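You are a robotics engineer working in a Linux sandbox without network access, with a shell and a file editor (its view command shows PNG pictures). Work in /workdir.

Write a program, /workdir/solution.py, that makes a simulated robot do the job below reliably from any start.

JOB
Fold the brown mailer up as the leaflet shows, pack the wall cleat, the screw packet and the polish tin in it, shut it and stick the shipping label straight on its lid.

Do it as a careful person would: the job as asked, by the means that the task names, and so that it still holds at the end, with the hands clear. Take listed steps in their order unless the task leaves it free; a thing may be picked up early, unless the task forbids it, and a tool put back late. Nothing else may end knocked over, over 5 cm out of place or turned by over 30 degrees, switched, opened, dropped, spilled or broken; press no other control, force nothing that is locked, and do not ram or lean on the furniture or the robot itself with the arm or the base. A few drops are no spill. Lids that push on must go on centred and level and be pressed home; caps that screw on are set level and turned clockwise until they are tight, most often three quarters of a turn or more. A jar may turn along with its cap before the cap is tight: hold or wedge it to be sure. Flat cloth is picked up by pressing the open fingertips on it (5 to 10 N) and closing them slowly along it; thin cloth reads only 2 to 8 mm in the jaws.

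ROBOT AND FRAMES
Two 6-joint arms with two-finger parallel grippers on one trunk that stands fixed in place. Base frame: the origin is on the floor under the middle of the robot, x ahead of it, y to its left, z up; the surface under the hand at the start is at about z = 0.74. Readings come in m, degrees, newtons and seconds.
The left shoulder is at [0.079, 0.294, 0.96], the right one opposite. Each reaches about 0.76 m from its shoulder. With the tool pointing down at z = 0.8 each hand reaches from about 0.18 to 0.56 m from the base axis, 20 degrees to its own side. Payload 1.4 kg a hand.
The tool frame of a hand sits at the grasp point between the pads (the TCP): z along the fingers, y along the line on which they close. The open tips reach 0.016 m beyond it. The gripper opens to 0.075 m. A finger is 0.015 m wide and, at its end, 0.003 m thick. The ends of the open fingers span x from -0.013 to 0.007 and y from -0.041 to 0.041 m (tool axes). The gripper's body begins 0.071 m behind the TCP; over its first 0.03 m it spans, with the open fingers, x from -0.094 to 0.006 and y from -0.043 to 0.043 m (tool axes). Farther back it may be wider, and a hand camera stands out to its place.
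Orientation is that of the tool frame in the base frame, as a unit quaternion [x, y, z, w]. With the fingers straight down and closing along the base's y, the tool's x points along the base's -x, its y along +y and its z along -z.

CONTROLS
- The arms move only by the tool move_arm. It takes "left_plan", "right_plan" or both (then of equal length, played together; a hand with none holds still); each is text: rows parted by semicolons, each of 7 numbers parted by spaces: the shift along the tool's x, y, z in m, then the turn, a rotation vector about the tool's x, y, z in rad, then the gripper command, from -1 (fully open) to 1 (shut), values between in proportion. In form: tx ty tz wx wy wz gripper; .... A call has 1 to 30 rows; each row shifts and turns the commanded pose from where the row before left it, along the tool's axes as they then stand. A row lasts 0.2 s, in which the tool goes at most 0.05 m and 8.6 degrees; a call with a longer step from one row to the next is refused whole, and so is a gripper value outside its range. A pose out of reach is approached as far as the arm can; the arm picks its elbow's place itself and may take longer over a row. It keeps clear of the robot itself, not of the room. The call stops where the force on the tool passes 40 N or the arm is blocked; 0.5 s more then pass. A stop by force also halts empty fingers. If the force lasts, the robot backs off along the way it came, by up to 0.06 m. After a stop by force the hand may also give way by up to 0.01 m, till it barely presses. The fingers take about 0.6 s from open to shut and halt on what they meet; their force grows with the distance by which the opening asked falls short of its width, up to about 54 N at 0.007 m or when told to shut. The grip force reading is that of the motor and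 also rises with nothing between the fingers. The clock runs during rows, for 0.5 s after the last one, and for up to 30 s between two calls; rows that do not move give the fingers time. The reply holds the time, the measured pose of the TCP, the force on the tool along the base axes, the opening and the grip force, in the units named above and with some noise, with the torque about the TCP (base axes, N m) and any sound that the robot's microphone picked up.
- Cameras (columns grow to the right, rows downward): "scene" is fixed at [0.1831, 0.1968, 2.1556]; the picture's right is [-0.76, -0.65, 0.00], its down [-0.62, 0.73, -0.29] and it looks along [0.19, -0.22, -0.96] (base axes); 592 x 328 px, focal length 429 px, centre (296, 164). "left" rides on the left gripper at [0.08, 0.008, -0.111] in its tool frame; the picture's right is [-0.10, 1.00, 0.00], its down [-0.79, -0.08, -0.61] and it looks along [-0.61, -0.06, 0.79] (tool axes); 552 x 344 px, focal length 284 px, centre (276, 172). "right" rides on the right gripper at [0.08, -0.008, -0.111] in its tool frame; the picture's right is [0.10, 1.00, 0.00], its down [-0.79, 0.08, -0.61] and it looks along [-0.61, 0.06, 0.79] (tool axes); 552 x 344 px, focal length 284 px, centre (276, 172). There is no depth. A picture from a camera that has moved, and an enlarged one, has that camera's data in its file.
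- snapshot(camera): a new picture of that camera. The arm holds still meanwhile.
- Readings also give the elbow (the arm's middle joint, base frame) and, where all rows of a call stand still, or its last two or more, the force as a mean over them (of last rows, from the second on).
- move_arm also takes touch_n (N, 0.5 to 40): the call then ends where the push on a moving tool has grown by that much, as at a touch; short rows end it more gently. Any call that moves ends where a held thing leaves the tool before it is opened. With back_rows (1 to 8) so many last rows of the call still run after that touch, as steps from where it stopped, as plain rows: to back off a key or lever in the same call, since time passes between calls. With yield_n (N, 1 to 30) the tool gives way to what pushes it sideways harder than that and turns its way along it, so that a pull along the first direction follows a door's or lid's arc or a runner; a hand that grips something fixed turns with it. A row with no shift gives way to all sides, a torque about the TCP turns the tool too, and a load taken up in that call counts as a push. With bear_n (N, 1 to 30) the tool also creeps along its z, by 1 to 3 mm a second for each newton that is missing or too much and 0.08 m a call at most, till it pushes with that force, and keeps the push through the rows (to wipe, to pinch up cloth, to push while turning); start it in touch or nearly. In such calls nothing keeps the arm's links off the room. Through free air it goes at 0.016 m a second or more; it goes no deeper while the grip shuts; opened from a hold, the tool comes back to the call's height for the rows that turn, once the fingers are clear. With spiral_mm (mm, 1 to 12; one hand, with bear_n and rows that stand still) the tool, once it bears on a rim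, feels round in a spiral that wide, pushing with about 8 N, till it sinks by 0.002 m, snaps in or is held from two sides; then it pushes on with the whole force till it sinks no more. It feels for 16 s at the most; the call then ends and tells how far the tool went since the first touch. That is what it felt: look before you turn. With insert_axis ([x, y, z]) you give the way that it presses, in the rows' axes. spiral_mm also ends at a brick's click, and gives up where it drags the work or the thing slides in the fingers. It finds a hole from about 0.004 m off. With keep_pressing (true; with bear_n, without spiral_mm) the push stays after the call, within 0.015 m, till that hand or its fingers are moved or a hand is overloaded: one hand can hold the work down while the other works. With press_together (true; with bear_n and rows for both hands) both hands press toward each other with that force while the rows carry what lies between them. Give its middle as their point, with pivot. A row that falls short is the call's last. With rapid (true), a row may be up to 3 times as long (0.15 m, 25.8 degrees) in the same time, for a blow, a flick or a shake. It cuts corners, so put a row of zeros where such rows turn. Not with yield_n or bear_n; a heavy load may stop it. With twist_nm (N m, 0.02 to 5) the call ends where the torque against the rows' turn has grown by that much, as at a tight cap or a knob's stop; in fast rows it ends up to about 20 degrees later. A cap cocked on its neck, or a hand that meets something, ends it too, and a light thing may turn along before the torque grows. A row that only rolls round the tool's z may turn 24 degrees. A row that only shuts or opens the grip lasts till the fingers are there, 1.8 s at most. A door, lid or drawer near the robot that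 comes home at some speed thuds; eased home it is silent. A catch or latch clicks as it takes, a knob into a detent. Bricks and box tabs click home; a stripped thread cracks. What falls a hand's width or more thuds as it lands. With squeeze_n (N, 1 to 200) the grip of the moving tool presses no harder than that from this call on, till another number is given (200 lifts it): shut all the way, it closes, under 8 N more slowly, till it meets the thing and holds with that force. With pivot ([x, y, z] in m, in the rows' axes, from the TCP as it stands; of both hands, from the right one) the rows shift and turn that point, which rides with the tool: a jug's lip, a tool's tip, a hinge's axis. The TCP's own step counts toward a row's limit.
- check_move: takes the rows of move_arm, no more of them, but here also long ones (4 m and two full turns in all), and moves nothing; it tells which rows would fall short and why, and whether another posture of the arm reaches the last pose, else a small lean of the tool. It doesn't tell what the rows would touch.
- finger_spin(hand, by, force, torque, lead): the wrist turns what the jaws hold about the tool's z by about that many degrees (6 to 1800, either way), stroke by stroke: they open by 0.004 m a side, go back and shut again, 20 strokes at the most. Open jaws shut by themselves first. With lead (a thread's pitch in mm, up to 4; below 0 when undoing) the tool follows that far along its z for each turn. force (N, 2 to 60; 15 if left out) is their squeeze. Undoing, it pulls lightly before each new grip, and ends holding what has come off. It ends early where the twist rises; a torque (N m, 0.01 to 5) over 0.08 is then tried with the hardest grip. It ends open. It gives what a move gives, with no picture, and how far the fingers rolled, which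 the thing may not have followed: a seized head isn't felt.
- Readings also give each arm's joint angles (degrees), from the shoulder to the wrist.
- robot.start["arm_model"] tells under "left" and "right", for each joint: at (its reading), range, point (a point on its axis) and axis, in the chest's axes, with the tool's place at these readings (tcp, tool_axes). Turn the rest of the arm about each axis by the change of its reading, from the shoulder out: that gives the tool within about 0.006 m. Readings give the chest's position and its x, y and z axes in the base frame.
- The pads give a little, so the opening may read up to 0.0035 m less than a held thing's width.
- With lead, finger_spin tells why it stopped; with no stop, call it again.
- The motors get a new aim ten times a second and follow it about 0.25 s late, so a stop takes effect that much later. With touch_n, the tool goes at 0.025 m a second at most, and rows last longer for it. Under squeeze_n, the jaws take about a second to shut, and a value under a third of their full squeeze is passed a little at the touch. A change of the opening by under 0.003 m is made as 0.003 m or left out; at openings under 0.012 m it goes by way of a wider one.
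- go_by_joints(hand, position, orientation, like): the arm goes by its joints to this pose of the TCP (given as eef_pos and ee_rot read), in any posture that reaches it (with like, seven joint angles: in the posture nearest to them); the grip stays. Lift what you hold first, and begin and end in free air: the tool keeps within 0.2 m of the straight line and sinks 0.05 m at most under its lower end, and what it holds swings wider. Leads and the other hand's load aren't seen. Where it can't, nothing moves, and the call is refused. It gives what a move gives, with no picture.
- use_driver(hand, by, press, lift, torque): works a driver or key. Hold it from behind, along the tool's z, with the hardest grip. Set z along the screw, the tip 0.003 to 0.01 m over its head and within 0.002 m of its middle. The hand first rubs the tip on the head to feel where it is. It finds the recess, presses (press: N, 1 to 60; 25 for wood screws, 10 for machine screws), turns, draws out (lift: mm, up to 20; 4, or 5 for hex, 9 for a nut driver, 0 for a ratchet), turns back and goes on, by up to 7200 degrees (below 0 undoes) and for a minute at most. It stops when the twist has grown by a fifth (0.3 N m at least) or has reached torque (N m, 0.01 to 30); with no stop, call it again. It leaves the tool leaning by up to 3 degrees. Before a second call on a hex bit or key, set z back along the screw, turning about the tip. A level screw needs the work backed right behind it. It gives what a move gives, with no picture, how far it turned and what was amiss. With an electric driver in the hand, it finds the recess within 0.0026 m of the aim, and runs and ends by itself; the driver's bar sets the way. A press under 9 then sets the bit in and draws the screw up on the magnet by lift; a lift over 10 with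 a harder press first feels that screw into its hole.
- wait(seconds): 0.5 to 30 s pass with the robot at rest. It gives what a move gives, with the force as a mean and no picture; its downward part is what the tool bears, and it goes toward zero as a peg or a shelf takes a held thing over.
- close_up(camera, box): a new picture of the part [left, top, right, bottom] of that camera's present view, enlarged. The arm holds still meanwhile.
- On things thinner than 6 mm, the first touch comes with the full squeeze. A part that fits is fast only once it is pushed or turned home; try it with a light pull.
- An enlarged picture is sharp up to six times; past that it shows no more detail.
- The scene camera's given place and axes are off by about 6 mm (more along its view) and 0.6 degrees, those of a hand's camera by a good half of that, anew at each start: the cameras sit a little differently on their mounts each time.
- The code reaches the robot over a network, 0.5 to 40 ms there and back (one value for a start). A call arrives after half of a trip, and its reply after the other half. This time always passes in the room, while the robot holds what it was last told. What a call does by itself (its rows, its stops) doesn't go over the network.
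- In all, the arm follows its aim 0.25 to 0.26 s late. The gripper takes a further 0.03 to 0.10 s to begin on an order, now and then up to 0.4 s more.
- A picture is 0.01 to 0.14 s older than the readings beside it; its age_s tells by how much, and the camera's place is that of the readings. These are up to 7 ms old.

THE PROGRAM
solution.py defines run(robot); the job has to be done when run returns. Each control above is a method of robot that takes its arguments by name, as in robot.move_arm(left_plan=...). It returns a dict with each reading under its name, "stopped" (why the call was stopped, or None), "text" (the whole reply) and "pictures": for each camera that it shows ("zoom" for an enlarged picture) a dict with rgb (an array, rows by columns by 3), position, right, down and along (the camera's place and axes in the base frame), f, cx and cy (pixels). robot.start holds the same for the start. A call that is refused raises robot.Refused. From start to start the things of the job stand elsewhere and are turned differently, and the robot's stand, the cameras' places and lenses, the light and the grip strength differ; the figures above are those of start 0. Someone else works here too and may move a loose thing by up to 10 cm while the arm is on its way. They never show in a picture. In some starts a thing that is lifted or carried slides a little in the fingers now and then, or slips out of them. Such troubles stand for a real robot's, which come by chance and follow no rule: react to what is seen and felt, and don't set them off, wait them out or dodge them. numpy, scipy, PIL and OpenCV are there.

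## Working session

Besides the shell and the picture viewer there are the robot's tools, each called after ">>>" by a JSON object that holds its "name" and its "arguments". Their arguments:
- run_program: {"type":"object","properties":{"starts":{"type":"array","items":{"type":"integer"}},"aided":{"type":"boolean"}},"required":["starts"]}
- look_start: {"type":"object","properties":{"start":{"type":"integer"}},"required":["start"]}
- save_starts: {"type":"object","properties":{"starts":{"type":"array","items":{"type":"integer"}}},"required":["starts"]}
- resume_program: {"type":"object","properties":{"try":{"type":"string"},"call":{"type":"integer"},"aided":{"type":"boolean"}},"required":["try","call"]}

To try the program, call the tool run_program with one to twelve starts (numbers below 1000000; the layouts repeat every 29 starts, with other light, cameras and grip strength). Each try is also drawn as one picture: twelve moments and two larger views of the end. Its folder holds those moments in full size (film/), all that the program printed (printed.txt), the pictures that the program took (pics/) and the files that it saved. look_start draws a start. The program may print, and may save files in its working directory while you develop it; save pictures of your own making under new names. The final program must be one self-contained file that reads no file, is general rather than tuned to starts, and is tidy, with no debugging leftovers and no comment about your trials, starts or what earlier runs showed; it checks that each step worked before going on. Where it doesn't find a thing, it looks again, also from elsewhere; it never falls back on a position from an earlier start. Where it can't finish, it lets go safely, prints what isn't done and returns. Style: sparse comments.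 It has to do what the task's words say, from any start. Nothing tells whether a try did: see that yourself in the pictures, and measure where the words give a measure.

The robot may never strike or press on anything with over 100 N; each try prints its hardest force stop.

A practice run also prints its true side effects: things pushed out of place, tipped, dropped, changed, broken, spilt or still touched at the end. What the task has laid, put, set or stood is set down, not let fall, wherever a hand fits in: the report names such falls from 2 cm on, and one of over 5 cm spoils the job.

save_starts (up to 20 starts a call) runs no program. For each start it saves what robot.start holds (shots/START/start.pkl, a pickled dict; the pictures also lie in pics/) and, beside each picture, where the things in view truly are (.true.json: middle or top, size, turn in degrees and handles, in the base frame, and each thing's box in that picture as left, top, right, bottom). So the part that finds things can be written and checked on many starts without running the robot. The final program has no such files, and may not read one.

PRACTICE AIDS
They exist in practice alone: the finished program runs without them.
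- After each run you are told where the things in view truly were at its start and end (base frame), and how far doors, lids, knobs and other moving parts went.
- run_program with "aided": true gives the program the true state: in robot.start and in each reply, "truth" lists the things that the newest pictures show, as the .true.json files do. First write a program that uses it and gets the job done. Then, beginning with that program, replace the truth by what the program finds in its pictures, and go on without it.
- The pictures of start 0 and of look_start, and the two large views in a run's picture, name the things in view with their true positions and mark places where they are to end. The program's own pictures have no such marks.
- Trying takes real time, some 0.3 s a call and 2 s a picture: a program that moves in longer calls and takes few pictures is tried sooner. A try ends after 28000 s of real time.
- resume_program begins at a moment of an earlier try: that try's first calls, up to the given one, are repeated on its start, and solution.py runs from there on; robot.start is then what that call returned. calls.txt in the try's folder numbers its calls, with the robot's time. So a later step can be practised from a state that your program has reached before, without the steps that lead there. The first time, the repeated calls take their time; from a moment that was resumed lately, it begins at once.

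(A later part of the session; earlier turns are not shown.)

```bash
cd /workdir && cat src/g_fold.py
```

```text
# ---------------------------------------------------------------- folding

SETTING = 9  # seconds that a crease is held for it to keep most of its fold


class Side:
    """One hand's view of the mailer, in mm: u points from the middle to the hand's side, y to the lid, z up."""

    def __init__(self, rig, mailer, hand):
        self.rig, self.mailer, self.hand, self.s = rig, mailer, hand, -SIDE[hand]

    def at(self, u, y, z, panel='floor'):
        return self.mailer.at(self.s * u, y, z, panel)

    def facing(self, inward=0, away=0, yaw=0):
        """Hand axes: the fingers point inward and away by these angles; at yaw 0 they close along u."""
        R = turn(EY, self.s * inward) @ turn(EX, away) @ turn(EZ, self.s * yaw) @ axes(-EZ, -EY)
        return self.mailer.place[:3, :3] @ R

    def tip(self, R, u, y, z, out=0):
        """The pose with the fingertips' middle, or the point out mm toward the outer finger, at a place."""
        return tool(R, self.at(u, y, z), TIP + EY * SIDE[self.hand] * out * MM)

    def go(self, *path, **options):
        self.rig.go(self.hand, *path, **options)

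    def outward(self):
        """The fingertips' u."""
        return self.s * apply(inv(self.mailer.place) @ self.rig.where(self.hand), TIP)[0] / MM


def hold_down(side, R, u, y, z=2, force=16):
    rig, hand = side.rig, side.hand
    side.go((side.tip(R, u + 8, y + 6, 93 + z), 0), side.tip(R, u, y + 6, 40 + z), rest=1)
    T = side.tip(R, u, y, z)
    side.go(side.tip(R, u, y, 12 + z), T, step=0.012, rest=1)
    asked = force - 5
    for _ in range(3):
        side.go(rig.arm[hand].pushing(T, -EZ * asked), step=0.004, rest=2)
        missing = force + 2 - rig.force(hand)[2]
        if abs(missing) < 3:
            break
        asked += 0.7 * missing
    dbg('held', side)


class Flap:
    """A panel that lies flat, worked by one hand's outer finger. r is measured outward from its hinge."""

    def __init__(self, side, hinge, out, length, push=8):
        self.side, self.hinge, self.out, self.length, self.push = side, vec(*hinge), vec(*out), length, push
        self.yaw = 97  # the tip's lower corner leads

    def finger(self, r, z, lean, jaw, push=(0, 0)):
        side = self.side
        if self.out[0]:
            R, offset = side.facing(lean), jaw / 2
        else:
            R, offset = side.facing(10, lean, self.yaw), -jaw / 2
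        T = side.tip(R, *(self.hinge + r * self.out), z, offset)
        force = side.mailer.way(*(-push[0] * self.out * (side.s, 1)), push[1])
        return side.rig.arm[side.hand].pushing(T, force), jaw * MM

    def beyond(self):
        """How far outside the free edge the outer finger stands (mm)."""
        side = self.side
        off = apply(side.rig.where(side.hand), TIP) - apply(self.finger(self.length, 0, 12, 60)[0], TIP)
        return off @ side.mailer.way(*(self.out * (side.s, 1))) / MM

    def catch(self, low, tries=1):
        """Lifts the free edge with the finger's pad, far enough for it to stay off the table."""
        side, L = self.side, self.length
        side.go(self.finger(L + 7, 40, 12, 60), rest=1)
        side.go(self.finger(L + 7, 4, 12, 60), step=0.012)
        for left in range(tries)[::-1]:
            side.go(self.finger(L + 7, low, 12, 60), step=0.008, rest=1)
            dbg('down', side)
            side.go(self.finger(L, low, 12, 60, (self.push, 0)), step=0.01, rest=min(left, 2))
            dbg_note('beyond', low, self.beyond(), side.rig.force(side.hand))
            if not left or -10 < self.beyond() < 0.5:
                break
            if self.beyond() > 0:  # the table's edge is in the way
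                low += 1.3
            else:
                side.go(self.finger(L - 5, 6, 12, 60), self.finger(L + 7, 6, 12, 60), step=0.01)
                low -= 2.5
        side.go(self.finger(L, low + 20, 12, 60, (self.push, 0)), step=0.001)
        dbg('edge', side)
        side.go(*[self.finger(L * cosd(a), L * sind(a) - 4, 12, np.interp(a, (30, 60), (60, 36)),
                              (np.interp(a, (10, 50), (self.push, 4)), 0)) for a in range(20, 71, 10)], step=0.006)
        dbg('lifted', side)
        side.go(self.finger(L - 5, L - 5, 12, 50), step=0.015)

    def sweep(self, end, grasp=15):
        """Gets a finger under the lifted edge and carries it on round the hinge."""
        self.yaw, path = 88, []
        self.side.go(self.finger(self.length + 12, 45, 12, 60), self.finger(self.length + 8, 4, 12, 60), step=0.015, rest=1)
        dbg('out', self.side)
        for a in np.linspace(20, end, 13):
            lean, jaw = np.interp(a, (20, 80), (12, 36)), np.interp(a, (30, 70), (60, 34))
            slope = max(a, 90 - lean)
            r, z = self.length * vec(cosd(a), sind(a)) - grasp * vec(cosd(slope), sind(slope))
            down = max(a - 80, 0)
            path.append(self.finger(r, max(z, 4), lean, jaw, 4 * vec(cosd(down), -sind(down))))
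        self.side.go(*path, step=0.008, rest=1)
        dbg('swept', self.side)

    def flatten(self):
        r = 22 - self.length
        self.side.go(self.finger(r, 16, 36, 34, (1, -5)), self.finger(r, 9, 36, 34, (0, -12)), step=0.008, rest=2)
        dbg('flat', self.side)
        self.side.go(self.finger(r + 3, 22, 36, 34))

    def leave(self):
        r = 22 - self.length
        self.side.go(self.finger(r + 20, 55, 36, 34), self.finger(r + 55, 90, 25, 34), step=0.02)
        dbg('free', self.side)


def lift_off(side):
    """Takes a holding finger off the floor, away from the front wall."""
    T = side.rig.where(side.hand)
    side.go(*[shifted(T, side.mailer.way(0, y, z) * MM) for y, z in ((0, 10), (12, 20), (14, 60), (10, 110))],
            step=0.015)
    side.go(parked(side.hand))


def withdraw(rig, *hands):
    rig.move({hand: [shifted(rig.goal(hand), EZ * 0.07), parked(hand)] for hand in hands})


def crease_back_ear(rig, mailer, hand):
    side, other = Side(rig, mailer, hand), Side(rig, mailer, OTHER[hand])
    hold_down(other, other.facing(20, 10), 42, 96)
    ear = Flap(side, (100.4, 96), (1, 0), 61)
    ear.catch(-8)
    ear.sweep(140)
    ear.flatten()
    ear.leave()
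    withdraw(rig, *HANDS)


def on_ear(side, wall, pitch, spot, dz=0):
    """The pose that holds the standing back ear at a spot (mm along the wall, mm off it)."""
    y, z = turn(EZ, wall)[:2, :2] @ spot
    return side.tip(side.facing(0, pitch), 100, 65.6 + y, 1.5 + z + dz)


def expect_layers(side, layers, what):
    if not -2 < side.rig.width(side.hand) / MM - 3 * layers < 3:
        raise Trouble(f'the {side.hand} hand has not got {what}')


def pinch_ear(side, wall, spot, pitch=0):
    side.go((on_ear(side, wall, pitch, spot, 55), 0.035), rest=1)
    side.go(on_ear(side, wall, pitch, spot), step=0.02, rest=1)
    side.go((on_ear(side, wall, pitch, spot), 0), rest=4)
    expect_layers(side, 1, 'the back ear')


def swing_back_wall(side, taken, start, end, spot, pitch=0):
    side.go(*[on_ear(side, a, pitch + a - taken, spot, -2.5 * min(1, (a - taken) / 20))
              for a in np.linspace(start, end, 7)[1:]], step=0.008, rest=1)


def let_go(side, jaw=0.025, back=0.07):
    T = side.rig.goal(side.hand)
    side.go((T, jaw), rest=2)
    side.go(shifted(T, -T[:3, 2] * back), step=0.025)


def slide(rig, mailer, place, *hands):
    shift = place @ inv(mailer.place)
    rig.move({hand: [shift @ rig.goal(hand)] for hand in hands}, step=0.012, swing=3, rest=1)
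    mailer.place = place


def crease_back_wall(rig, mailer, place):
    """Also draws the blank to a place while both hands hold it."""
    right, left = Side(rig, mailer, 'right'), Side(rig, mailer, 'left')
    start, pitch = mailer.angles['back'], np.interp(mailer.place[0, 3], (0.275, 0.33), (-22, 0))
    pinch_ear(right, start, (11, 40), pitch)
    swing_back_wall(right, start, start, 48, (11, 40), pitch)
    pinch_ear(left, 48, (30, 38))
    slide(rig, mailer, place @ pose(None, vec(-6, -19, 0) * MM), *HANDS)  # the swings push the blank on by this much
    let_go(right)
    right.go(parked('right'))
    swing_back_wall(left, 48, 48, 94, (30, 38))
    rig.pause(SETTING)
    dbg('94', left)
    swing_back_wall(left, 48, 94, 50, (30, 38))
    let_go(left)
    left.go(parked('left'))


def ease_front_wall(rig, mailer):
    """Raises the floor from the held front wall, so that the wall then stands off the table."""
    right, left = Side(rig, mailer, 'right'), Side(rig, mailer, 'left')
    back = mailer.angles['back']

    def swing(*angles):
        places = [about(mailer.at(0, -65.6, 1.5), mailer.way(1, 0), a) @ mailer.place for a in angles]
        left.go(*[on_ear(Side(rig, Mailer(place), 'left'), back - 0.4 * a, -0.4 * a, (30, 38))
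                  for place, a in zip(places, angles)], step=0.01, rest=1)
        dbg('tilt%d' % angles[-1], left)

    R = right.facing(18, 12, 88)
    hold_down(right, R, 62, -84)
    pinch_ear(left, back, (30, 38))
    swing(10, 20, 30, 40, 50, 58)
    rig.pause(SETTING)
    swing(50, 40, 30)
    right.go(right.tip(R, 62, -85, 15), right.tip(R, 66, -95, 55), right.tip(R, 80, -95, 100), step=0.015)
    swing(20, 10, 0)
    let_go(left)
    rig.move({hand: [parked(hand)] for hand in HANDS})


def crease_front_wall(rig, mailer, push):
    side, other = Side(rig, mailer, 'right'), Side(rig, mailer, 'left')
    hold_down(other, other.facing(24, -7, 78), 35, 38, force=21)
    wall = Flap(side, (28, -65.6), (0, -1), 68.7, push)
    if push:
        wall.catch(-3.5, 7)
    else:
        side.go(side.tip(side.facing(10, 12, 88), 28, -110, 90))
    wall.sweep(147)
    rig.pause(SETTING)
    dbg('set', side)
    wall.leave()
    withdraw(rig, *HANDS)


def crease_front_ear(rig, mailer, hand):
    side, other = Side(rig, mailer, hand), Side(rig, mailer, OTHER[hand])
    hold_down(other, other.facing(8, 5), 50, -57)  # this finger also backs the wall
    frame = mailer.folded({'front': 89}).frames()['front']
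    R = frame[:3, :3] @ turn(EZ, side.s * 20) @ axes(EY, side.s * EX)

    def jaws(u, far, near, y=-103, push=(0, 0)):
        T = tool(R, apply(frame, vec(side.s * u, y, (far + near) / 2) * MM))
        return rig.arm[hand].pushing(T, frame[:3, :3] @ vec(side.s * push[0], 0, push[1])), (far - near) * MM

    side.go(jaws(150, -22, -42, -150), rest=1)
    side.go(jaws(150, -22, -42), step=0.02, rest=1)
    dbg('behind', side)
    side.go(jaws(151, 12, -20, push=(0, 2)), jaws(139, 28, -18, push=(-1.5, 1)), jaws(120, 38, -14, push=(-2.5, 0)), step=0.008, rest=1)
    dbg('90', side)
    side.go(jaws(102, 42, -5, push=(-2.5, 0)), jaws(88, 38, 0, push=(-2, 0)), jaws(80, 28, 0, push=(-1.5, 0)), jaws(72, 20, 0), step=0.008, rest=1)
    dbg('150', side)
    side.go(jaws(72, 4, 4), rest=5, squeeze_n=18)
    dbg('shut', side)
    expect_layers(side, 2.3, 'the front ear flat on its wall')
    side.go(jaws(72, 22, 0), rest=1, squeeze_n=200)
    dbg('open', side)
    side.go(jaws(76, 34, 0, -120), jaws(84, 36, -2, -145), jaws(100, 40, -10, -165), step=0.012)
    dbg('free', side)
    side.go(parked(hand))
    lift_off(other)


def roll_side_wall(rig, mailer, hand):
    side, other = Side(rig, mailer, hand), Side(rig, mailer, OTHER[hand])
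    level = rig.goal(other.hand)

    def far(u, z, lean, away, jaw=0, push=(0, 0)):
        T = side.tip(side.facing(lean, away), u, -8, z, -jaw / 2)
        return rig.arm[hand].pushing(T, mailer.way(side.s * push[0], 0, push[1])), jaw * MM

    def spot(outer, inner, d=50):
        half = (outer + inner) / 2
        return (vec(103.3, 1.5) + 69.1 * vec(cosd(outer), sind(outer)) + 6.7 * vec(cosd(half), sind(half))
                + d * vec(cosd(inner), sind(inner)) + 4 * vec(sind(inner), -cosd(inner)))

    side.go(far(262, 90, 32, 10))
    for tilt in (9, 12, 15):  # the other hand tips the blank, so that the finger gets under its edge
        side.go(far(264, 10, 32, 10), step=0.02)
        other.go(about(other.at(103, 0, 0), mailer.way(0, other.s), tilt) @ level, swing=2, rest=1)
        dbg('tilted', side)
        side.go(far(231, 10, 32, 10), step=0.01, rest=1)
        dbg('under', side)
        if side.outward() < 236.5:
            break
    other.go(level, swing=2, rest=1)

    def rolled(outer, inner, d, lean, away, jaw, force=2):
        return far(*spot(outer, inner, d), lean, away, jaw, force * vec(-sind(inner), min(cosd(inner), 0)))

    side.go(far(218, 28, 32, 12, push=(-1, 0)), rolled(35, 60, 48, 32, 16, 20), rolled(55, 80, 42, 32, 20, 40),
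            rolled(75, 102, 38, 28, 25, 60), rolled(92, 125, 38, 22, 27, 72), step=0.008, rest=1)
    dbg('90', side)
    side.go(rolled(92, 150, 38, 16, 27, 72, 3), rolled(92, 170, 38, 13, 27, 72, 3), step=0.008, rest=1)
    dbg('168', side)
    side.go(rolled(90, 190, 38, 10, 27, 66, 4), rolled(90, 210, 42, 5, 27, 58, 4), rolled(90, 228, 50, 0, 27, 52, 4),
            step=0.008, rest=1)
    dbg('228', side)
    side.go(far(75, 26, 0, 27, 42), far(88, 24, 0, 27, 22), step=0.008, rest=1)
    dbg('250', side)
    clicks = rig.clicks
    for z in (27, 32, 36):
        side.go(far(94, z, 0, 27, 22), far(100, z, 0, 27, 0), rest=5, squeeze_n=200)
        dbg('shut', side)
        if rig.width(hand) < 0.006:
            raise Trouble(f'the {hand} wall has not rolled over')
        if rig.width(hand) < 0.012:
            side.go(far(100, z, 0, 27, 0), rest=1, squeeze_n=12)
            side.go(far(100, 12, 0, 27, 0), step=0.002, rest=1)  # the pads draw the tabs into their slots
            dbg('drag', side)
        if rig.clicks > clicks:
            break
        side.go((rig.goal(hand), 0.02), rest=2)
    else:
        raise Trouble(f'the tabs of the {hand} wall do not click home')
    side.go(shifted(rig.where(hand), EZ * MM), rest=2, squeeze_n=200)
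    dbg('hold', side)


def astride(side, panel, u, y, far, near, lean, push=(0, 0)):
    """Pose and jaw width for fingers that lie along a standing panel, far and near mm inside of its outer face."""
    frame = side.mailer.frames()[panel]
    down = 1 if panel == 'front' else -1
    R = frame[:3, :3] @ turn(EZ, side.s * down * lean) @ axes(down * EY, side.s * EX)
    T = tool(R, apply(frame, vec(side.s * u, y, (far + near) / 2) * MM))
    return side.rig.arm[side.hand].pushing(T, frame[:3, :3] @ vec(side.s * push[0], 0, push[1])), (far - near) * MM


def crease_wing(rig, mailer, hand):
    side, other = Side(rig, mailer, hand), Side(rig, mailer, OTHER[hand])
    other.go(astride(other, 'lid', 120, 335, 24, -21, 50))
    other.go(astride(other, 'lid', 55, 280, 24, -21, 50), step=0.02, rest=1)
    other.go(astride(other, 'lid', 55, 280, 1.5, 1.5, 50), rest=4)
    dbg('held', other)
    expect_layers(other, 1, 'the lid')

    def jaws(u, far, near, y=205, push=(0, 0)):
        return astride(side, 'lid', u, y, far, near, 60, push)

    side.go(jaws(190, -15, -35, 240))
    side.go(jaws(140, -15, -35), step=0.02, rest=1)
    dbg('behind', side)
    side.go(jaws(141, 12, -20, push=(0, 2)), jaws(131, 28, -18, push=(-1.5, 1)), jaws(112, 38, -14, push=(-2.5, 0)), step=0.008, rest=1)
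    dbg('90', side)
    side.go(jaws(94, 42, -6, push=(-3, 0)), jaws(80, 38, -2, push=(-2.5, 0)), jaws(72, 28, -2, push=(-1.5, 0)), jaws(62, 20, -2), step=0.008, rest=1)
    dbg('150', side)
    side.go(jaws(62, 4, 4), rest=8, squeeze_n=25)
    dbg('shut', side)
    expect_layers(side, 2, 'the wing flat on the lid')
    side.go(jaws(62, 24, -4), rest=1, squeeze_n=200)
    side.go(jaws(80, 42, -6), jaws(105, 48, -8, 215), jaws(160, 48, -8, 245), step=0.012)
    dbg('free', side)
    side.go(parked(hand))
    let_go(other, 0.04, 0.085)
    other.go(parked(other.hand))


def grip_wall(side):
    R = side.facing(0, 27)
    side.go((side.tip(R, 100, -40, 110), 0.04))
    side.go(side.tip(R, 100, -8, 35), step=0.02, rest=1)
    side.go((side.tip(R, 100, -8, 35), 0), rest=4)
    expect_layers(side, 3, 'the side wall')
```

```bash
cd /workdir && cat src/k_job.py src/x1.py src/x_dev.py
```

```text
# ---------------------------------------------------------------- the job

def is_at(mailer, place, slack=1):
    d = gap(mailer.place, place)
    return norm(d[:2]) < 0.012 * slack and abs(np.degrees(d[5])) < 3.5 * slack


class Job:
    def __init__(self, robot):
        self.rig = Rig(robot)
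        self.mailer = self.stations = None

    def see(self, angles=None, *free):
        self.mailer = observe(self.rig, self.mailer.folded(angles or {}), *free)

    def attempt(self, move, *args):
        """Makes a move; if it goes wrong the hands come home, so that what has come of it can be seen."""
        try:
            move(self.rig, *args)
            return True
        except Trouble as trouble:
            print(f'Looking again, as {trouble}')
            free_hands(self.rig, self.mailer)
            return False
        finally:
            self.rig.anchor()

    def stays(self, name, angle, move, *args):
        """Folds a panel and looks whether it stays near an angle."""
        felt = self.attempt(move, self.mailer, *args)
        self.see({name: angle} if felt else {}, name)
        return abs(self.mailer.angles[name] - angle) < 0.45 * angle

    def crease(self, name, *args):
        if not any(self.stays(name, *args) for _ in range(3)):
            raise Trouble(f'the {name} does not stay folded')

    def pinch_flat(self, name, move, hand, carrier):
        """Folds a panel that is hard to see edge on; the jaws' width tells whether it lay flat on its carrier."""
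        for _ in range(4):
            felt = self.attempt(move, self.mailer, hand)
            self.see({name: 92} if felt else {}, *carrier)
            if felt:
                return
        raise Trouble(f'the {name} does not get folded')

    def bring(self, place, slack, *how):
        """Shoves the mailer until it lies near a place."""
        for _ in range(4):
            if is_at(self.mailer, place, slack):
                return
            count = 3 + int(norm(gap(self.mailer.place, place) * (1, 1, 0, 0, 0, 0.1)) / 0.015)
            self.attempt(shove, [blend(self.mailer.place, place, t) for t in np.linspace(0, 1, count)], *how)
            self.see()

    def place_box(self, place):
        for _ in range(3):
            if not is_at(self.mailer, place, 2):
                self.attempt(move_box, self.mailer, place)
                self.see({}, 'lid')

    def look_round(self):
        rig = self.rig
        views = [View(rig.robot.start['pictures']['scene'], rig.gain['scene'])]
        rig.move({hand: [(parked(hand), JAW)] for hand in HANDS}, rest=1)
        views.append(rig.look('scene'))
        rig.bench = Bench(views)
        for _ in range(3):
            self.mailer, agrees = calibrate(rig)
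            if agrees:
                break
        else:
            raise Trouble('the cameras and the arms do not agree')
        for view in views:
            view.T = rig.scene.T
        rig.bench = Bench(views)
        locate_label(rig, self.mailer)
        travel(rig, 'right', parked('right'))
        self.stations = Stations(rig.bench)

    def lay_out(self):
        rig, stations = self.rig, self.stations
        holds = [hold for middle in (0.01, 0.06) for hold in two_holds(vec(0, middle, CARD), 0.1, range(0, 360, 20))]
        for count in range(24):
            locate_items(rig, ITEMS, self.mailer)
            self.see()
            route = blank_route(rig.bench, self.mailer.place, stations.flat)
            box = Mailer(stations.packing, FORMED)
            move = Staging(rig, self.mailer, box, route, (stations.flat, stations.folding)).next_move()
            if move:
                self.attempt(rearrange, self.mailer, *move)
            elif is_at(self.mailer, stations.flat, 1.2 + count / 20):
                return
            else:
                self.attempt(shove, route, holds)
        raise Trouble('the flat mailer does not get to where it can be folded')

    def fold_back(self):
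        for hand in HANDS:
            self.crease(f'{hand} back ear', 92, crease_back_ear, hand)
        self.crease('back', 45, crease_back_wall, self.stations.folding)

    def fold_front(self):
        holds = two_holds(EZ * CARD, 0.14, (180,)) + two_holds(vec(0, -0.02, CARD), 0.075, (180,))
        for count, (slack, push) in enumerate(((1.3, 9), (1, 13), (0.6, 11), (0.6, 13), (0.6, 15))):
            self.bring(self.stations.folding, slack, holds, self.mailer)
            overhang = self.rig.bench.front - self.mailer.at(0, -134.3)[0]
            if overhang < (0.035 if count % 2 else 0.002) and self.attempt(ease_front_wall, self.mailer):
                self.see({'front': 25}, 'front', 'back')
                push = 0
            if self.stays('front', 85, crease_front_wall, push * (self.mailer.angles['front'] < 20)):
                break
        else:
            raise Trouble('the front wall does not stay folded')
        self.mailer.angles['front'] = 85
        for hand in HANDS:
            self.pinch_flat(f'{hand} front ear', crease_front_ear, hand, ())

    def roll_walls(self, rig):
        """Rolls the side walls that still lie flat; one hand steadies the box while the other works."""
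        def side(hand):
            return Side(rig, self.mailer, hand)

        def roll(hand):
            roll_side_wall(rig, self.mailer, hand)
            self.mailer.angles |= {name: angle for name, angle in FORMED.items() if name.startswith(hand)}
            let_go(side(OTHER[hand]))
            withdraw(rig, OTHER[hand])

        if self.mailer.angles['left inner']:
            grip_wall(side('left'))
        else:
            back = self.mailer.angles['back']
            pinch_ear(side('right'), back, (30, 38))
            swing_back_wall(side('right'), back, back, 88, (30, 38))
            self.see({'back': 88}, 'back')
            roll('left')
        slide(rig, self.mailer, self.stations.last_wall, 'left')
        self.see({'back': 89, 'front': 88})
        roll('right')
        slide(rig, self.mailer, self.stations.packing, 'right')
        let_go(side('right'), 0.04, 0.085)
        rig.go('right', parked('right'))

    def fold_sides(self):
        for _ in range(4):
            self.attempt(self.roll_walls)
            if self.mailer.angles['right inner']:
                self.see(FORMED, 'lid')
                return self.place_box(self.stations.packing)
            if self.mailer.angles['left inner']:
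                self.see()
            else:
                self.see({'back': 50}, 'back')
        raise Trouble('the side walls do not get rolled in')

    def pack(self):
        rig, loose = self.rig, list(ITEMS)
        for _ in range(12):
            locate_items(rig, loose, self.mailer)
            name = loose[0]
            grasp = best_grasp(rig, name, rig.bench.items[name], self.mailer, LEANS[name])
            move = None if grasp else Staging(rig, self.mailer, self.mailer).next_move()
            if grasp:
                self.attempt(carry, name, grasp, self.mailer)
            elif move:
                self.attempt(rearrange, self.mailer, *move)
            else:
                raise Trouble(f'the {name} is out of reach')
            self.see({}, 'lid')
            if is_packed(rig, self.mailer, name):
                del loose[0], rig.bench.items[name]
            if not loose:
                return
        raise Trouble(f'the {loose[0]} does not get into the box')

    def fold_lid(self):
        self.place_box(self.stations.shutting)
        for hand in HANDS:
            self.pinch_flat(f'{hand} wing', crease_wing, hand, ['lid'])
        for _ in range(3):
            if self.attempt(crease_tuck, self.mailer):
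                return self.see({'lid': -12, 'tuck': 84}, 'lid')
            self.see({}, 'lid')
        raise Trouble('the tuck does not get folded')

    def shut(self):
        is_shut(self.rig, self.mailer)
        for _ in range(4):
            place, felt = self.mailer.place, self.attempt(shut_lid, self.mailer)
            self.see({'lid': 91 if felt else 35, 'back': 91, 'tuck': 90})
            if felt and is_at(self.mailer, place, 1.5) and is_shut(self.rig, self.mailer):
                return
        raise Trouble('the lid does not stay shut')

    def label(self):
        rig, tried = self.rig, []
        for _ in range(7):
            label = locate_label(rig, self.mailer)
            pinch, take, lay, spot, place = plan_label(rig, label, self.mailer.place, tried)
            dbg_note('plan', pinch.roll, pinch.lean, take, lay, heading(spot), place[:2, 3] * 1000, heading(place))
            if not is_at(self.mailer, place, 1.5):
                self.bring(place, 1, two_holds(EZ * LABEL_SPOT[2, 3], 0.075, (180,)), None, PRESSES[2:3])
                self.attempt(press_lid, self.mailer, [(-20, -36)])
                self.see()
                continue
            tried.append((pinch.roll, pinch.lean, take))
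            if self.attempt(take_label, label, pinch, take):
                self.see()
                frame = self.mailer.place @ spot
                aim = aim_label(rig, pinch, lay, frame)
                if aim is not None or on_feeder(rig, label[:3, 3], self.mailer)[1] < 0.7:
                    break
                rig.go('right', (rig.goal('right'), JAW), rest=2)
        else:
            raise Trouble('the label does not come off its feeder')
        self.attempt(lay_label, pinch, lay, frame, frame if aim is None else aim)
        spots = [(x * way, y) for y, way in ((33, 1), (0, -1), (-36, 1)) for x in (-30, 0, 30)]
        if not any(self.attempt(press_lid, self.mailer, spots) for _ in range(2)):
            raise Trouble('the label does not get pressed down')
        self.see()
        frame = self.mailer.place @ spot
        stuck, share = fit_label([rig.zoom(apply(frame, flat(rectangle(LABEL))), 0.03)], frame,
                                 vec(0.012, 0.012, 0.0005, 0.002, 0.002, 0.08), (14, 8, 4, 2, 1.5))
        dbg_note('stuck', round(share, 2), gap(frame, stuck)[:3] * 1000, np.degrees(gap(frame, stuck)[3:]))
        if share < 0.5 or abs(np.degrees(gap(frame, stuck)[5])) > 5:
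            raise Trouble('the label does not lie straight on the lid')


STEPS = (Job.look_round, Job.lay_out, Job.fold_back, Job.fold_front, Job.fold_sides, Job.pack, Job.fold_lid, Job.shut, Job.label)
def run(robot):
    dev_run(robot)

# ---- dev harness
import pickle, base64, traceback, builtins
np.set_printoptions(precision=1, suppress=True, linewidth=200)
LOGF = None; ROBOT = None
def print(*a, **k):
    builtins.print(*a, **k, **({'file': LOGF, 'flush': True} if LOGF else {}))
class Counter:
    def __init__(s, robot, n=0):
        global ROBOT, LOGF
        s._r = robot; s.n = n; s.start = robot.start; s.Refused = robot.Refused; s.truth = {}; s.views = []; ROBOT = s; LOGF = open('log.txt', 'w')
    def __getattr__(s, name):
        f = getattr(s._r, name)
        def g(**kw):
            s.n += 1
            r = f(**kw)
            for t in r.get('truth', []) or []:
                s.truth[t['name']] = t; t['call'] = s.n
            for l in r.get('text', '').split('\n'):
                if any(w in l for w in ('click', 'thud', 'heard', 'crack')): print('  [%d] HEARD %s' % (s.n, l))
            if r.get('stopped'): print('  [%d] STOPPED %s' % (s.n, r['stopped']))
            return r
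        return g
def plain(v):
    if isinstance(v, (Mailer, Stations, Bench)): return ('OBJ', type(v).__name__, vars(v))
    return v
def unplain(v):
    return mk(globals()[v[1]], v[2]) if isinstance(v, tuple) and len(v) == 3 and isinstance(v[0], str) and v[0] == 'OBJ' else v
def save(name, rig, **more):
    r = rig.robot
    st = dict(aim=rig.aim, grip=rig.grip, reply={k: v for k, v in rig.reply.items() if k not in ('pictures', 'arm_model')}, arm={h: vars(a) for h, a in rig.arm.items()},
              scene={k: v for k, v in vars(rig.scene).items() if k in ('camera', 'f', 'centre', 'given', 'T', 'size')})
    st['extra'] = {k: plain(v) for k, v in vars(rig).items() if k not in ('robot', 'aim', 'grip', 'reply', 'arm', 'scene')}
    pickle.dump((r.n, st, {k: plain(v) for k, v in more.items()}), open('ck_%s.pkl' % name, 'wb'))
    print('CK', name, r.n, 't', rig.reply['time_s'])
def restore(robot):
    n, st, more = pickle.loads(base64.b64decode(STATE))
    rig = mk(Rig, dict(aim=st['aim'], grip=st['grip'], reply=st['reply'], arm={h: mk(Arm, a) for h, a in st['arm'].items()}, scene=mk(View, st['scene']), **{k: unplain(v) for k, v in st['extra'].items()}))
    rig.robot = Counter(robot, n) if robot else None
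    for a in rig.arm.values(): vars(a).setdefault('shift', EZ * vars(a).get('lift', 0))
    for k, v in dict(laden=False, clicks=0, halted=set()).items(): vars(rig).setdefault(k, v)
    if rig.bench: vars(rig.bench).setdefault('sightings', {})
    return rig, {k: unplain(v) for k, v in more.items()}
def mk(c, d):
    o = c.__new__(c); vars(o).update(d); return o
SHORT = lambda n: n.replace('brown mailer ', '').replace('left ', 'L').replace('right ', 'R').replace(' wall', '').replace('wall ', '').replace('lid wing', 'wing').replace(' flap', '').replace('back ear', 'be').replace('front ear', 'fe')
def fresh(k=1): return {n: t for n, t in ROBOT.truth.items() if t['call'] > ROBOT.n - k}
def truth_line(T):
    m = T.get('brown mailer')
    return '%s %s' % (m and '(%.0f %.0f %.0f %s)' % (m['centre'][0] * 1000, m['centre'][1] * 1000, m['yaw'], m['tilt']), ' '.join('%s=%.0f' % (SHORT(k), t['now']) for k, t in sorted(T.items()) if 'now' in t and abs(t['now']) > 2))
def tipat(rig, m, h, point=TIP):
    return apply(inv(m.place), apply(rig.where(h), point)) * 1000
def short(v):
    if isinstance(v, (float, np.floating)): return '%.2f' % v if abs(v) < 2 else '%.1f' % v
    if isinstance(v, tuple): return ' '.join(map(short, v))
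    return str(v)
def dbg_note(*a): print('[%d]' % ROBOT.n, *map(short, a))
def dbg_travel(hand, room):
    if room < 20: dbg_note('tight travel', hand, room)
def dbg_seen(rig, m, share, free):
    dbg_note('seen', m.place[:2, 3] * 1000, heading(m.place), share, *['%s=%.0f' % (SHORT(k), m.angles[k]) for k in free], '|', truth_line(fresh()))
def dbg_item(rig, name, place, fit):
    t = fresh(2).get(name)
    dbg_note(' ', name[-6:], fit, place is not None and (place[:2, 3] * 1000, round(heading(place))), '|', t and (vec(*t['centre']) * 1000, t['yaw']))
CAMS = ()
def dbg_label(rig, tag, frame):
    for c in CAMS: rig.look(c)
    t = fresh(len(CAMS)).get('shipping label')
    dbg_note(tag, apply(inv(frame), apply(rig.where('right'), TIP)) * 1000, rig.force('right'), rig.width('right') * 1000, t and (vec(*t['centre']) * 1000, t['yaw'], t['tilt']))
SHOW = None
def dbg(tag, side, cam=None):
    rig, h = side.rig, side.hand
    look = CAMS and (SHOW is None or tag.split()[0] in SHOW)
    if look:
        for c in CAMS: rig.look(h if c == 'hand' else c)
    dbg_note(' ', tag, h[0], tipat(rig, side.mailer, h) * (side.s, 1, 1), rig.force(h), 'w%.1f' % (rig.width(h) * 1000), truth_line(fresh(len(CAMS))) if look else '')
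def dbl(tag, side, other, extra=None):
    rig = side.rig
    for c in CAMS: rig.look('right' if c == 'hand' else c)
    dbg_note(' ', tag, tipat(rig, side.mailer, 'right'), tipat(rig, side.mailer, 'left'), *[side.mailer.place[:3, :3].T @ extra[h] * 1000 for h in HANDS[::-1] if extra], truth_line(fresh(len(CAMS))) if CAMS else '')
def dev_run(robot, last=99):
    if 'STATE' in globals():
        rig, st = restore(robot); first = st.pop('k'); job = mk(Job, dict(st, rig=rig))
    else:
        job, first = Job(Counter(robot)), 0
    for k, step in list(enumerate(STEPS))[first:last]:
        try: step(job)
        except Exception as e:
            print(traceback.format_exc()[-900:])
            builtins.print('FAILED', step.__name__, ROBOT.n, repr(e)[:200])
            for c in ('scene', 'left', 'right'): job.rig.look(c)
            print(truth_line(fresh(3)))
            return
        save(str(k + 1), job.rig, k=k + 1, **{n: v for n, v in vars(job).items() if n != 'rig'})
    builtins.print('DONE', ROBOT.n)
LOG=[]
_play=Rig.play
def _logged(self,tracks,**o):
    try: _play(self,tracks,**o)
    finally:
        LOG.append((self.robot.n,{h:self.aim[h].copy() for h in HANDS},{k:v for k,v in self.reply.items() if k not in('pictures','arm_model','truth')},o))
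        pickle.dump(LOG,open('log.pkl','wb'))
Rig.play=_logged
```

```bash
cd /workdir && cat src/h_pack.py src/i_shut.py
```

```text
# ---------------------------------------------------------------- sliding, carrying and packing

SURE = 0.75  # how well a shape must fit for an item to count as found
PRESSES = ((15, 0), (27, 0), (39, 0), (39, 90))  # lean and roll; leaning more, the pads would not touch
BERTHS = {'wall cleat': (0, 36, 90, 21), 'screw packet': (-44, -14, 90, 0), 'polish tin': (38, -25, 0, 0)}


def following(rig, hand, points, mailer, presses):
    """The longest run of poses, all leaning alike, that puts a hand's shut fingers on these points; and its merit."""
    best = ([], 0)
    for yaw, (lean, roll) in itertools.product((-20, -50, 10), presses):
        poses = [tool(leaning(SIDE[hand] * yaw, lean) @ turn(EZ, SIDE[hand] * roll), point, CORNER) for point in points]
        rooms = list(itertools.takewhile(lambda room: room > 7, (rig.ease(hand, T, mailer, 0) for T in poses)))
        merit = min(rooms + [36]) / 12 - lean / 30 - abs(roll) / 90
        if len(rooms) + merit > len(best[0]) + best[1]:
            best = (poses[:len(rooms)], merit)
    return best


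def shove(rig, route, holds, mailer=None, presses=PRESSES, force=4):
    """Presses fingertips on a thing and slides it along as much of a route as they can follow.

    Each of the holds names a spot on the thing for one hand or for both; the best one is used."""
    best = (-np.inf, None)
    for hold in holds:
        paths, merits = zip(*[following(rig, hand, [apply(T, spot) for T in route], mailer, presses)
                              for hand, spot in hold.items()])
        stages = list(itertools.takewhile(lambda poses: len(poses) == 1 or apart(rig, *poses) > 30, zip(*paths)))
        score = len(stages) + min(merits) - (100 * norm(hold['left'][:2]) if len(hold) == 1 else 0)
        if len(stages) > 1 and score > best[0]:
            best = (score, dict(zip(hold, zip(*stages))))
    paths = best[1]
    if paths is None:
        raise Trouble('no hand reaches the thing to slide it')

    def dragging(hand, A, B):
        way = unit(B[:3, 3] - A[:3, 3] - EZ * 0.2 * MM)
        return shifted(rig.arm[hand].pushing(shifted(B, way * 5 * MM), force * (0.9 * way - EZ), CORNER), EZ * extra[hand][2])

    extra = {}
    for hand, path in paths.items():
        travel(rig, hand, shifted(path[0], EZ * 0.04), mailer, 0)
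        extra[hand] = settle(rig, hand, shifted(path[0], EZ * 0.008), 0)
    bear_down(rig, {hand: path[0] for hand, path in paths.items()}, extra, force)
    dbg_note('shove', len(paths['left']), len(route), *[((apply(rig.where(h), TIP) - apply(p[0], TIP)) * 1000, rig.force(h), round(np.degrees(np.arccos(-p[0][2, 2]))), extra[h] * 1000) for h, p in paths.items()])
    rig.move({hand: [dragging(hand, A, B) for A, B in zip(path, path[1:])] for hand, path in paths.items()}, step=0.011, rest=1)
    dbg_note('  end', *[((apply(rig.where(h), TIP) - apply(p[-1], TIP)) * 1000, rig.force(h)) for h, p in paths.items()], route[len(paths['left']) - 1][:2, 3] * 1000, heading(route[len(paths['left']) - 1]))
    rig.move({hand: [shifted(rig.where(hand), EZ * 0.06)] for hand in paths}, step=0.015)
    for hand in paths:
        travel(rig, hand, parked(hand), mailer, JAW)


def two_holds(middle, reach, angles):
    return [{hand: middle + SIDE[hand] * reach * vec(cosd(a), sind(a), 0) for hand in HANDS} for a in angles]


def move_box(rig, mailer, place):
    side = Side(rig, mailer, 'right')
    grip_wall(side)
    slide(rig, mailer, place, 'right')
    let_go(side, 0.04, 0.085)
    side.go(parked('right'))


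def locate_items(rig, names, mailer):
    """Finds items from above or with the left hand's camera, which moves on while one stays hidden."""
    bench, missing = rig.bench, list(names)
    for aside in (vec(0, 0, 0), vec(-0.01, -0.14, 0.01), vec(0.07, 0.04, 0), vec(-0.06, 0.02, 0)):
        travel(rig, 'left', shifted(parked('left'), aside), mailer, JAW)
        views = [rig.look('left'), rig.look('scene')]
        for name in list(missing):
            place, fit = max((find_item(view, name, bench) for view in views), key=lambda found: found[1])
            dbg_item(rig, name, place, fit)
            if fit > SURE:
                if norm(place[:3, 3] - bench.sightings.get(name, 0)) > 0.006:  # else a closer look may know better
                    bench.items[name], bench.sightings[name] = place, place[:3, 3]
                missing.remove(name)
        if not missing:
            return
    raise Trouble(f'the {missing[0]} is not to be seen')


def pick(rig, name, T, mailer):
    """Grips an item with the left hand, whose pose T is set right by a last look and returned."""
    arm, width, place = rig.arm['left'], ITEMS[name][0] * MM, rig.bench.items[name]
    travel(rig, 'left', shifted(T, EZ * 0.07 + T[:3, 0] * 0.025), mailer, JAW)
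    seen, fit = find_item(rig.look('left'), name, rig.bench)
    dbg_item(rig, name, seen, fit)
    if fit > SURE:
        rig.bench.items[name] = seen
    if fit < SURE or norm(seen[:3, 3] - place[:3, 3]) > 0.015:
        raise Trouble(f'the {name} is no longer where it was')
    twist = 0 if name == 'polish tin' else wrap(heading(seen) - heading(place), 180)
    T = tool(turn(EZ, twist) @ T[:3, :3], seen[:3, 3] + EZ * MM)
    extra = settle(rig, 'left', shifted(T, EZ * 0.022), width + 0.02, 3 * MM)
    for roll in (0, 4, -4):  # a finger that is off the table slides up the cleat's bevel
        bear_down(rig, {'left': about(apply(T, TIP), T[:3, 0], roll) @ T}, {'left': extra}, 3.5)
        dbg_note('low', (apply(rig.where('left'), TIP) - apply(T, TIP)) * 1000, rig.force('left'))
        if apply(rig.where('left'), TIP)[2] > TABLE + 0.008:
            raise Trouble(f'the fingers do not get down round the {name}')
        rig.go('left', (rig.goal('left'), 0), rest=6, squeeze_n=30)
        dbg_note('held', rig.width('left') * 1000)
        if not is_held(rig, name):
            break
        if rig.width('left') > width - 3 * MM:
            rig.laden = True
            return T
        rig.go('left', (rig.goal('left'), width + 0.02), rest=3)
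    raise Trouble(f'the {name} is not firmly in the fingers')


def is_held(rig, name):
    return rig.grip['left'] == 1 and -8 < rig.width('left') / MM - ITEMS[name][0] < 3


def set_down(rig, name, T, mailer):
    travel(rig, 'left', shifted(T, EZ * 0.035), mailer)
    extra = settle(rig, 'left', shifted(T, EZ * 0.012), 0, 3 * MM)
    rig.go('left', shifted(T, extra + EZ * 2 * MM), step=0.005, rest=1)
    dbg_note('set', (apply(rig.where('left'), TIP) - apply(T, TIP)) * 1000, rig.force('left'))
    rig.laden = False
    rig.go('left', (rig.goal('left'), ITEMS[name][0] * MM + 0.016), rest=3, squeeze_n=200)
    rig.go('left', shifted(T, extra + EZ * 0.06), step=0.015)


def carry(rig, name, grasp, mailer, goal=None):
    """Takes an item to a place on the table or, with no place given, into the box; failing that, back."""
    T = pick(rig, name, grasp[0], mailer)
    try:
        rig.go('left', shifted(T, EZ * 0.01), shifted(T, EZ * 0.035), step=0.012)
        if goal is None:
            put_in(rig, mailer, name, grasp[1])
        else:
            set_down(rig, name, tool(leaning(heading(goal) - 90, grasp[1]), goal[:3, 3] + EZ * MM), mailer)
    except Trouble:
        if is_held(rig, name):
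            rig.go('left', shifted(rig.where('left'), EZ * (0.03 if goal is not None else 0.09)), step=0.015)
            set_down(rig, name, T, mailer)
        raise


def rearrange(rig, mailer, name, grasp, goal):
    """Carries an item to a place or, with no grasp, drags it by some shifts."""
    dbg_note('stage', name, goal[:2, 3] * 1000 if grasp else goal[-1] * 1000)
    if grasp:
        carry(rig, name, grasp, mailer, goal)
    else:
        route = [shifted(rig.bench.items[name], shift) for shift in [np.zeros(3)] + goal]
        spots = np.vstack([np.zeros(3), 0.7 * footprint(name, np.eye(4))[::2]]) + EZ * THICK
        shove(rig, route, [{'left': spot} for spot in spots], mailer)


def put_in(rig, mailer, name, lean):
    x, y, yaw, tilt = BERTHS[name]
    level = mailer.place[:3, :3] @ leaning(90 - yaw, lean)
    R = turn(mailer.way(1, 0), tilt) @ level
    width = ITEMS[name][0]

    def raised(z):
        return tool(R, mailer.at(x, y - z * np.tan(np.radians(tilt)), 3 + z + width / 2 * sind(tilt)))

    gate, rim = tool(level, mailer.at(-250, -20, 120)), shifted(raised(105), mailer.way(-70, -10) * MM)
    travel(rig, 'left', gate, mailer)
    rig.go('left', rim, raised(95), step=0.03, rest=1)
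    extra = settle(rig, 'left', raised(28), 0)
    rig.go('left', shifted(raised(2), extra), step=0.007, rest=1)
    dbg_note('down', tipat(rig, mailer, 'left'), rig.force('left'), extra * 1000, rig.width('left') * 1000)
    rig.laden = False
    rig.go('left', (shifted(raised(2), extra), (width + 6 + tilt / 4) * MM), rest=3, squeeze_n=200)
    rig.go('left', shifted(raised(25), extra), step=0.01)
    rig.go('left', raised(95), rim, gate, step=0.03)
    travel(rig, 'left', parked('left'), mailer, JAW)


def share_in_box(view, mailer, name):
    """How much of an item's face the camera sees on the box's floor."""
    step = 2 * MM
    floor = apply(mailer.place, grid((-0.095, -0.062), (0.095, 0.062), step, THICK))
    area = cv2.contourArea(np.float32(item_outline(name)[:, :2]))
    return view.sample(np.float32(item_mask(view, name)), view.project(floor), 0).sum() * step ** 2 / area


def is_packed(rig, mailer, name):
    share = share_in_box(rig.zoom(rim_points(mailer)[RIM_PANEL == 0], 0.04), mailer, name)
    dbg_note('in box', name, round(share, 2))
    return share > 0.3


# ---------------------------------------------------------------- shutting

def grip_front(side):
    R = side.facing(40, 0, 88)
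    side.go((side.tip(R, 130, -75, 130), 0.04), side.tip(R, 85, -66, 95))
    side.go(side.tip(R, 50, -65.6, 45), step=0.02, rest=1)
    side.go((side.tip(R, 50, -65.6, 45), 0), rest=4)
    expect_layers(side, 1, 'the front wall')


def crease_tuck(rig, mailer):
    """Holds the tuck and swings the lid back under it, which folds it further than the wrist could."""
    side, other = Side(rig, mailer, 'right'), Side(rig, mailer, 'left')
    grip_front(other)
    anchor = rig.goal('left')

    def pinch(lid, tuck, u=24, y=287, jaw=0):
        bent = Side(rig, mailer.folded({'lid': lid, 'tuck': tuck}), 'right')
        return astride(bent, 'tuck', u, y, 1.5 + jaw / 2, 1.5 - jaw / 2, 35)

    def bend(*stages):
        pushes = [mailer.way(0, cosd(lid), sind(lid)) * force for lid, _, force in stages]
        rig.move({'right': [rig.arm['right'].pushing(pinch(*stage[:2])[0], push) for stage, push in zip(stages, pushes)],
                  'left': [rig.arm['left'].pushing(anchor, -push) for push in pushes]}, step=0.01, swing=5, rest=1)
        dbl(stages[-1], side, other)

    start = max(mailer.angles['lid'], 0) + 2, mailer.angles['tuck']
    side.go(pinch(*start, 135, 305, 55))
    side.go(pinch(*start, 70, 292, 55), pinch(*start, jaw=55), step=0.025, rest=1)
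    side.go(pinch(*start), rest=4)
    expect_layers(side, 1, 'the tuck')
    bend((-5, 25, 0), (-12, 55, 1.5), (-22, 85, 2.5))
    bend((-35, 105, 3), (-45, 125, 3.5))
    bend((-52, 135, 4), (-57, 140, 4))
    rig.pause(SETTING)
    expect_layers(side, 1, 'the tuck')
    bend((-45, 127, 2), (-30, 110, 1), (-15, 95, 0), (-3, 84, -0.5))
    rig.pause(4)
    side.go(pinch(-3, 84, jaw=22), rest=2)
    side.go(pinch(-3, 84, 55, 342, 22), step=0.02)
    let_go(other, 0.035, 0.07)
    rig.move({hand: [parked(hand)] for hand in HANDS})


def shut_lid(rig, mailer):
    """The left hand brings the lid down from behind; the right one blocks the box, then keeps the tuck in."""
    left, right = Side(rig, mailer, 'left'), Side(rig, mailer, 'right')
    extra = {hand: np.zeros(3) for hand in HANDS}
    held = {}

    def on_lid(lid, force, r=88):
        R = left.facing(np.interp(lid, (-20, 50), (32, 36)), np.interp(lid, (-20, 50), (8, -8)), 88)
        T = tool(R, mailer.folded({'lid': lid}).at(-10, 134.5 + r, -3, 'lid'))
        return T, mailer.way(0, -cosd(lid), -sind(lid)) * force

    def in_front(y, z, force=0, u=0):
        return right.tip(right.facing(3, 44, 88), u, y, z), mailer.way(0, force)

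    def follow(**paths):
        """Plays the paths, then makes up for what the soft wrists give."""
        for _ in range(3):
            rig.move({hand: [shifted(rig.arm[hand].pushing(*stage), extra[hand]) for stage in path]
                      for hand, path in paths.items()}, step=0.008, rest=2)
            held.update({hand: path[-1] for hand, path in paths.items()})
            if rig.force('left')[2] > 14:
                raise Trouble('the lid is blocked')
            off = {hand: apply(T, TIP) - apply(rig.where(hand), TIP) for hand, (T, _) in held.items()}
            if max(map(norm, off.values())) < 4 * MM:
                break
            for hand in held:
                extra[hand] += 0.8 * off[hand]
            paths = {hand: [stage] for hand, stage in held.items()}
        dbl('', right, left, extra)

    start = on_lid(-40, 0, 100)[0]
    rig.move({'left': [(shifted(start, mailer.way(-140, -20, 40) * MM), 0), shifted(start, EZ * 0.02), start],
              'right': [(in_front(-90, 130, u=160)[0], 0), in_front(-90, 90)[0], in_front(-88, 50, u=-8)[0]]}, rest=1)
    extra['right'] = settle(rig, 'right', in_front(-81, 47, u=-8)[0], 0, 3 * MM)
    follow(left=[on_lid(-20, 0, 105), on_lid(0, 1, 105), on_lid(20, 1.5, 100), on_lid(35, 2, 94), on_lid(52, 2.5)],
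           right=[in_front(-73, 47, u=-8)])
    rig.pause(5)
    follow(right=[in_front(-80, 58), in_front(-95, 85), in_front(-95, 120), in_front(-72, 158)])
    follow(right=[in_front(-60, 135), in_front(-48, 107, 3)])
    follow(left=[on_lid(63, 3)], right=[in_front(-52, 87, 3)])
    follow(left=[on_lid(76, 3)], right=[in_front(-62, 85, 1.5)])
    right.go(in_front(-85, 105, u=45)[0], step=0.012)
    left.go(*[shifted(rig.arm['left'].pushing(*on_lid(*stage)), extra['left']) for stage in ((83, 4), (92, 8))], step=0.006)
    if apply(rig.where('left'), TIP)[2] > TABLE + 0.078:
        raise Trouble('the lid does not go all the way down')
    withdraw(rig, 'right')
    rig.pause(SETTING)
    dbl('', right, left, extra)
    withdraw(rig, 'left')


def is_shut(rig, mailer):
    """Looks across the box from its side: no card may show where an open lid would be."""
    travel(rig, 'left', tool(leaning(-70, 15), mailer.at(-285, -70, 275), rig.arm['left'].camera[:3, 3]), None, JAW)
    view = rig.look('left')
    travel(rig, 'left', parked('left'))
    shows = [np.mean(card_evidence(view, np.array([mailer.folded({'lid': lid}).at(u, y, 0, 'lid') for u in (72, 86)
                                                   for y in (230, 242, 254)])) > 0) for lid in (0, 20, 40, 55, 70)]
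    dbg_note('lid shows', *shows)
    return max(shows) < 0.6
```

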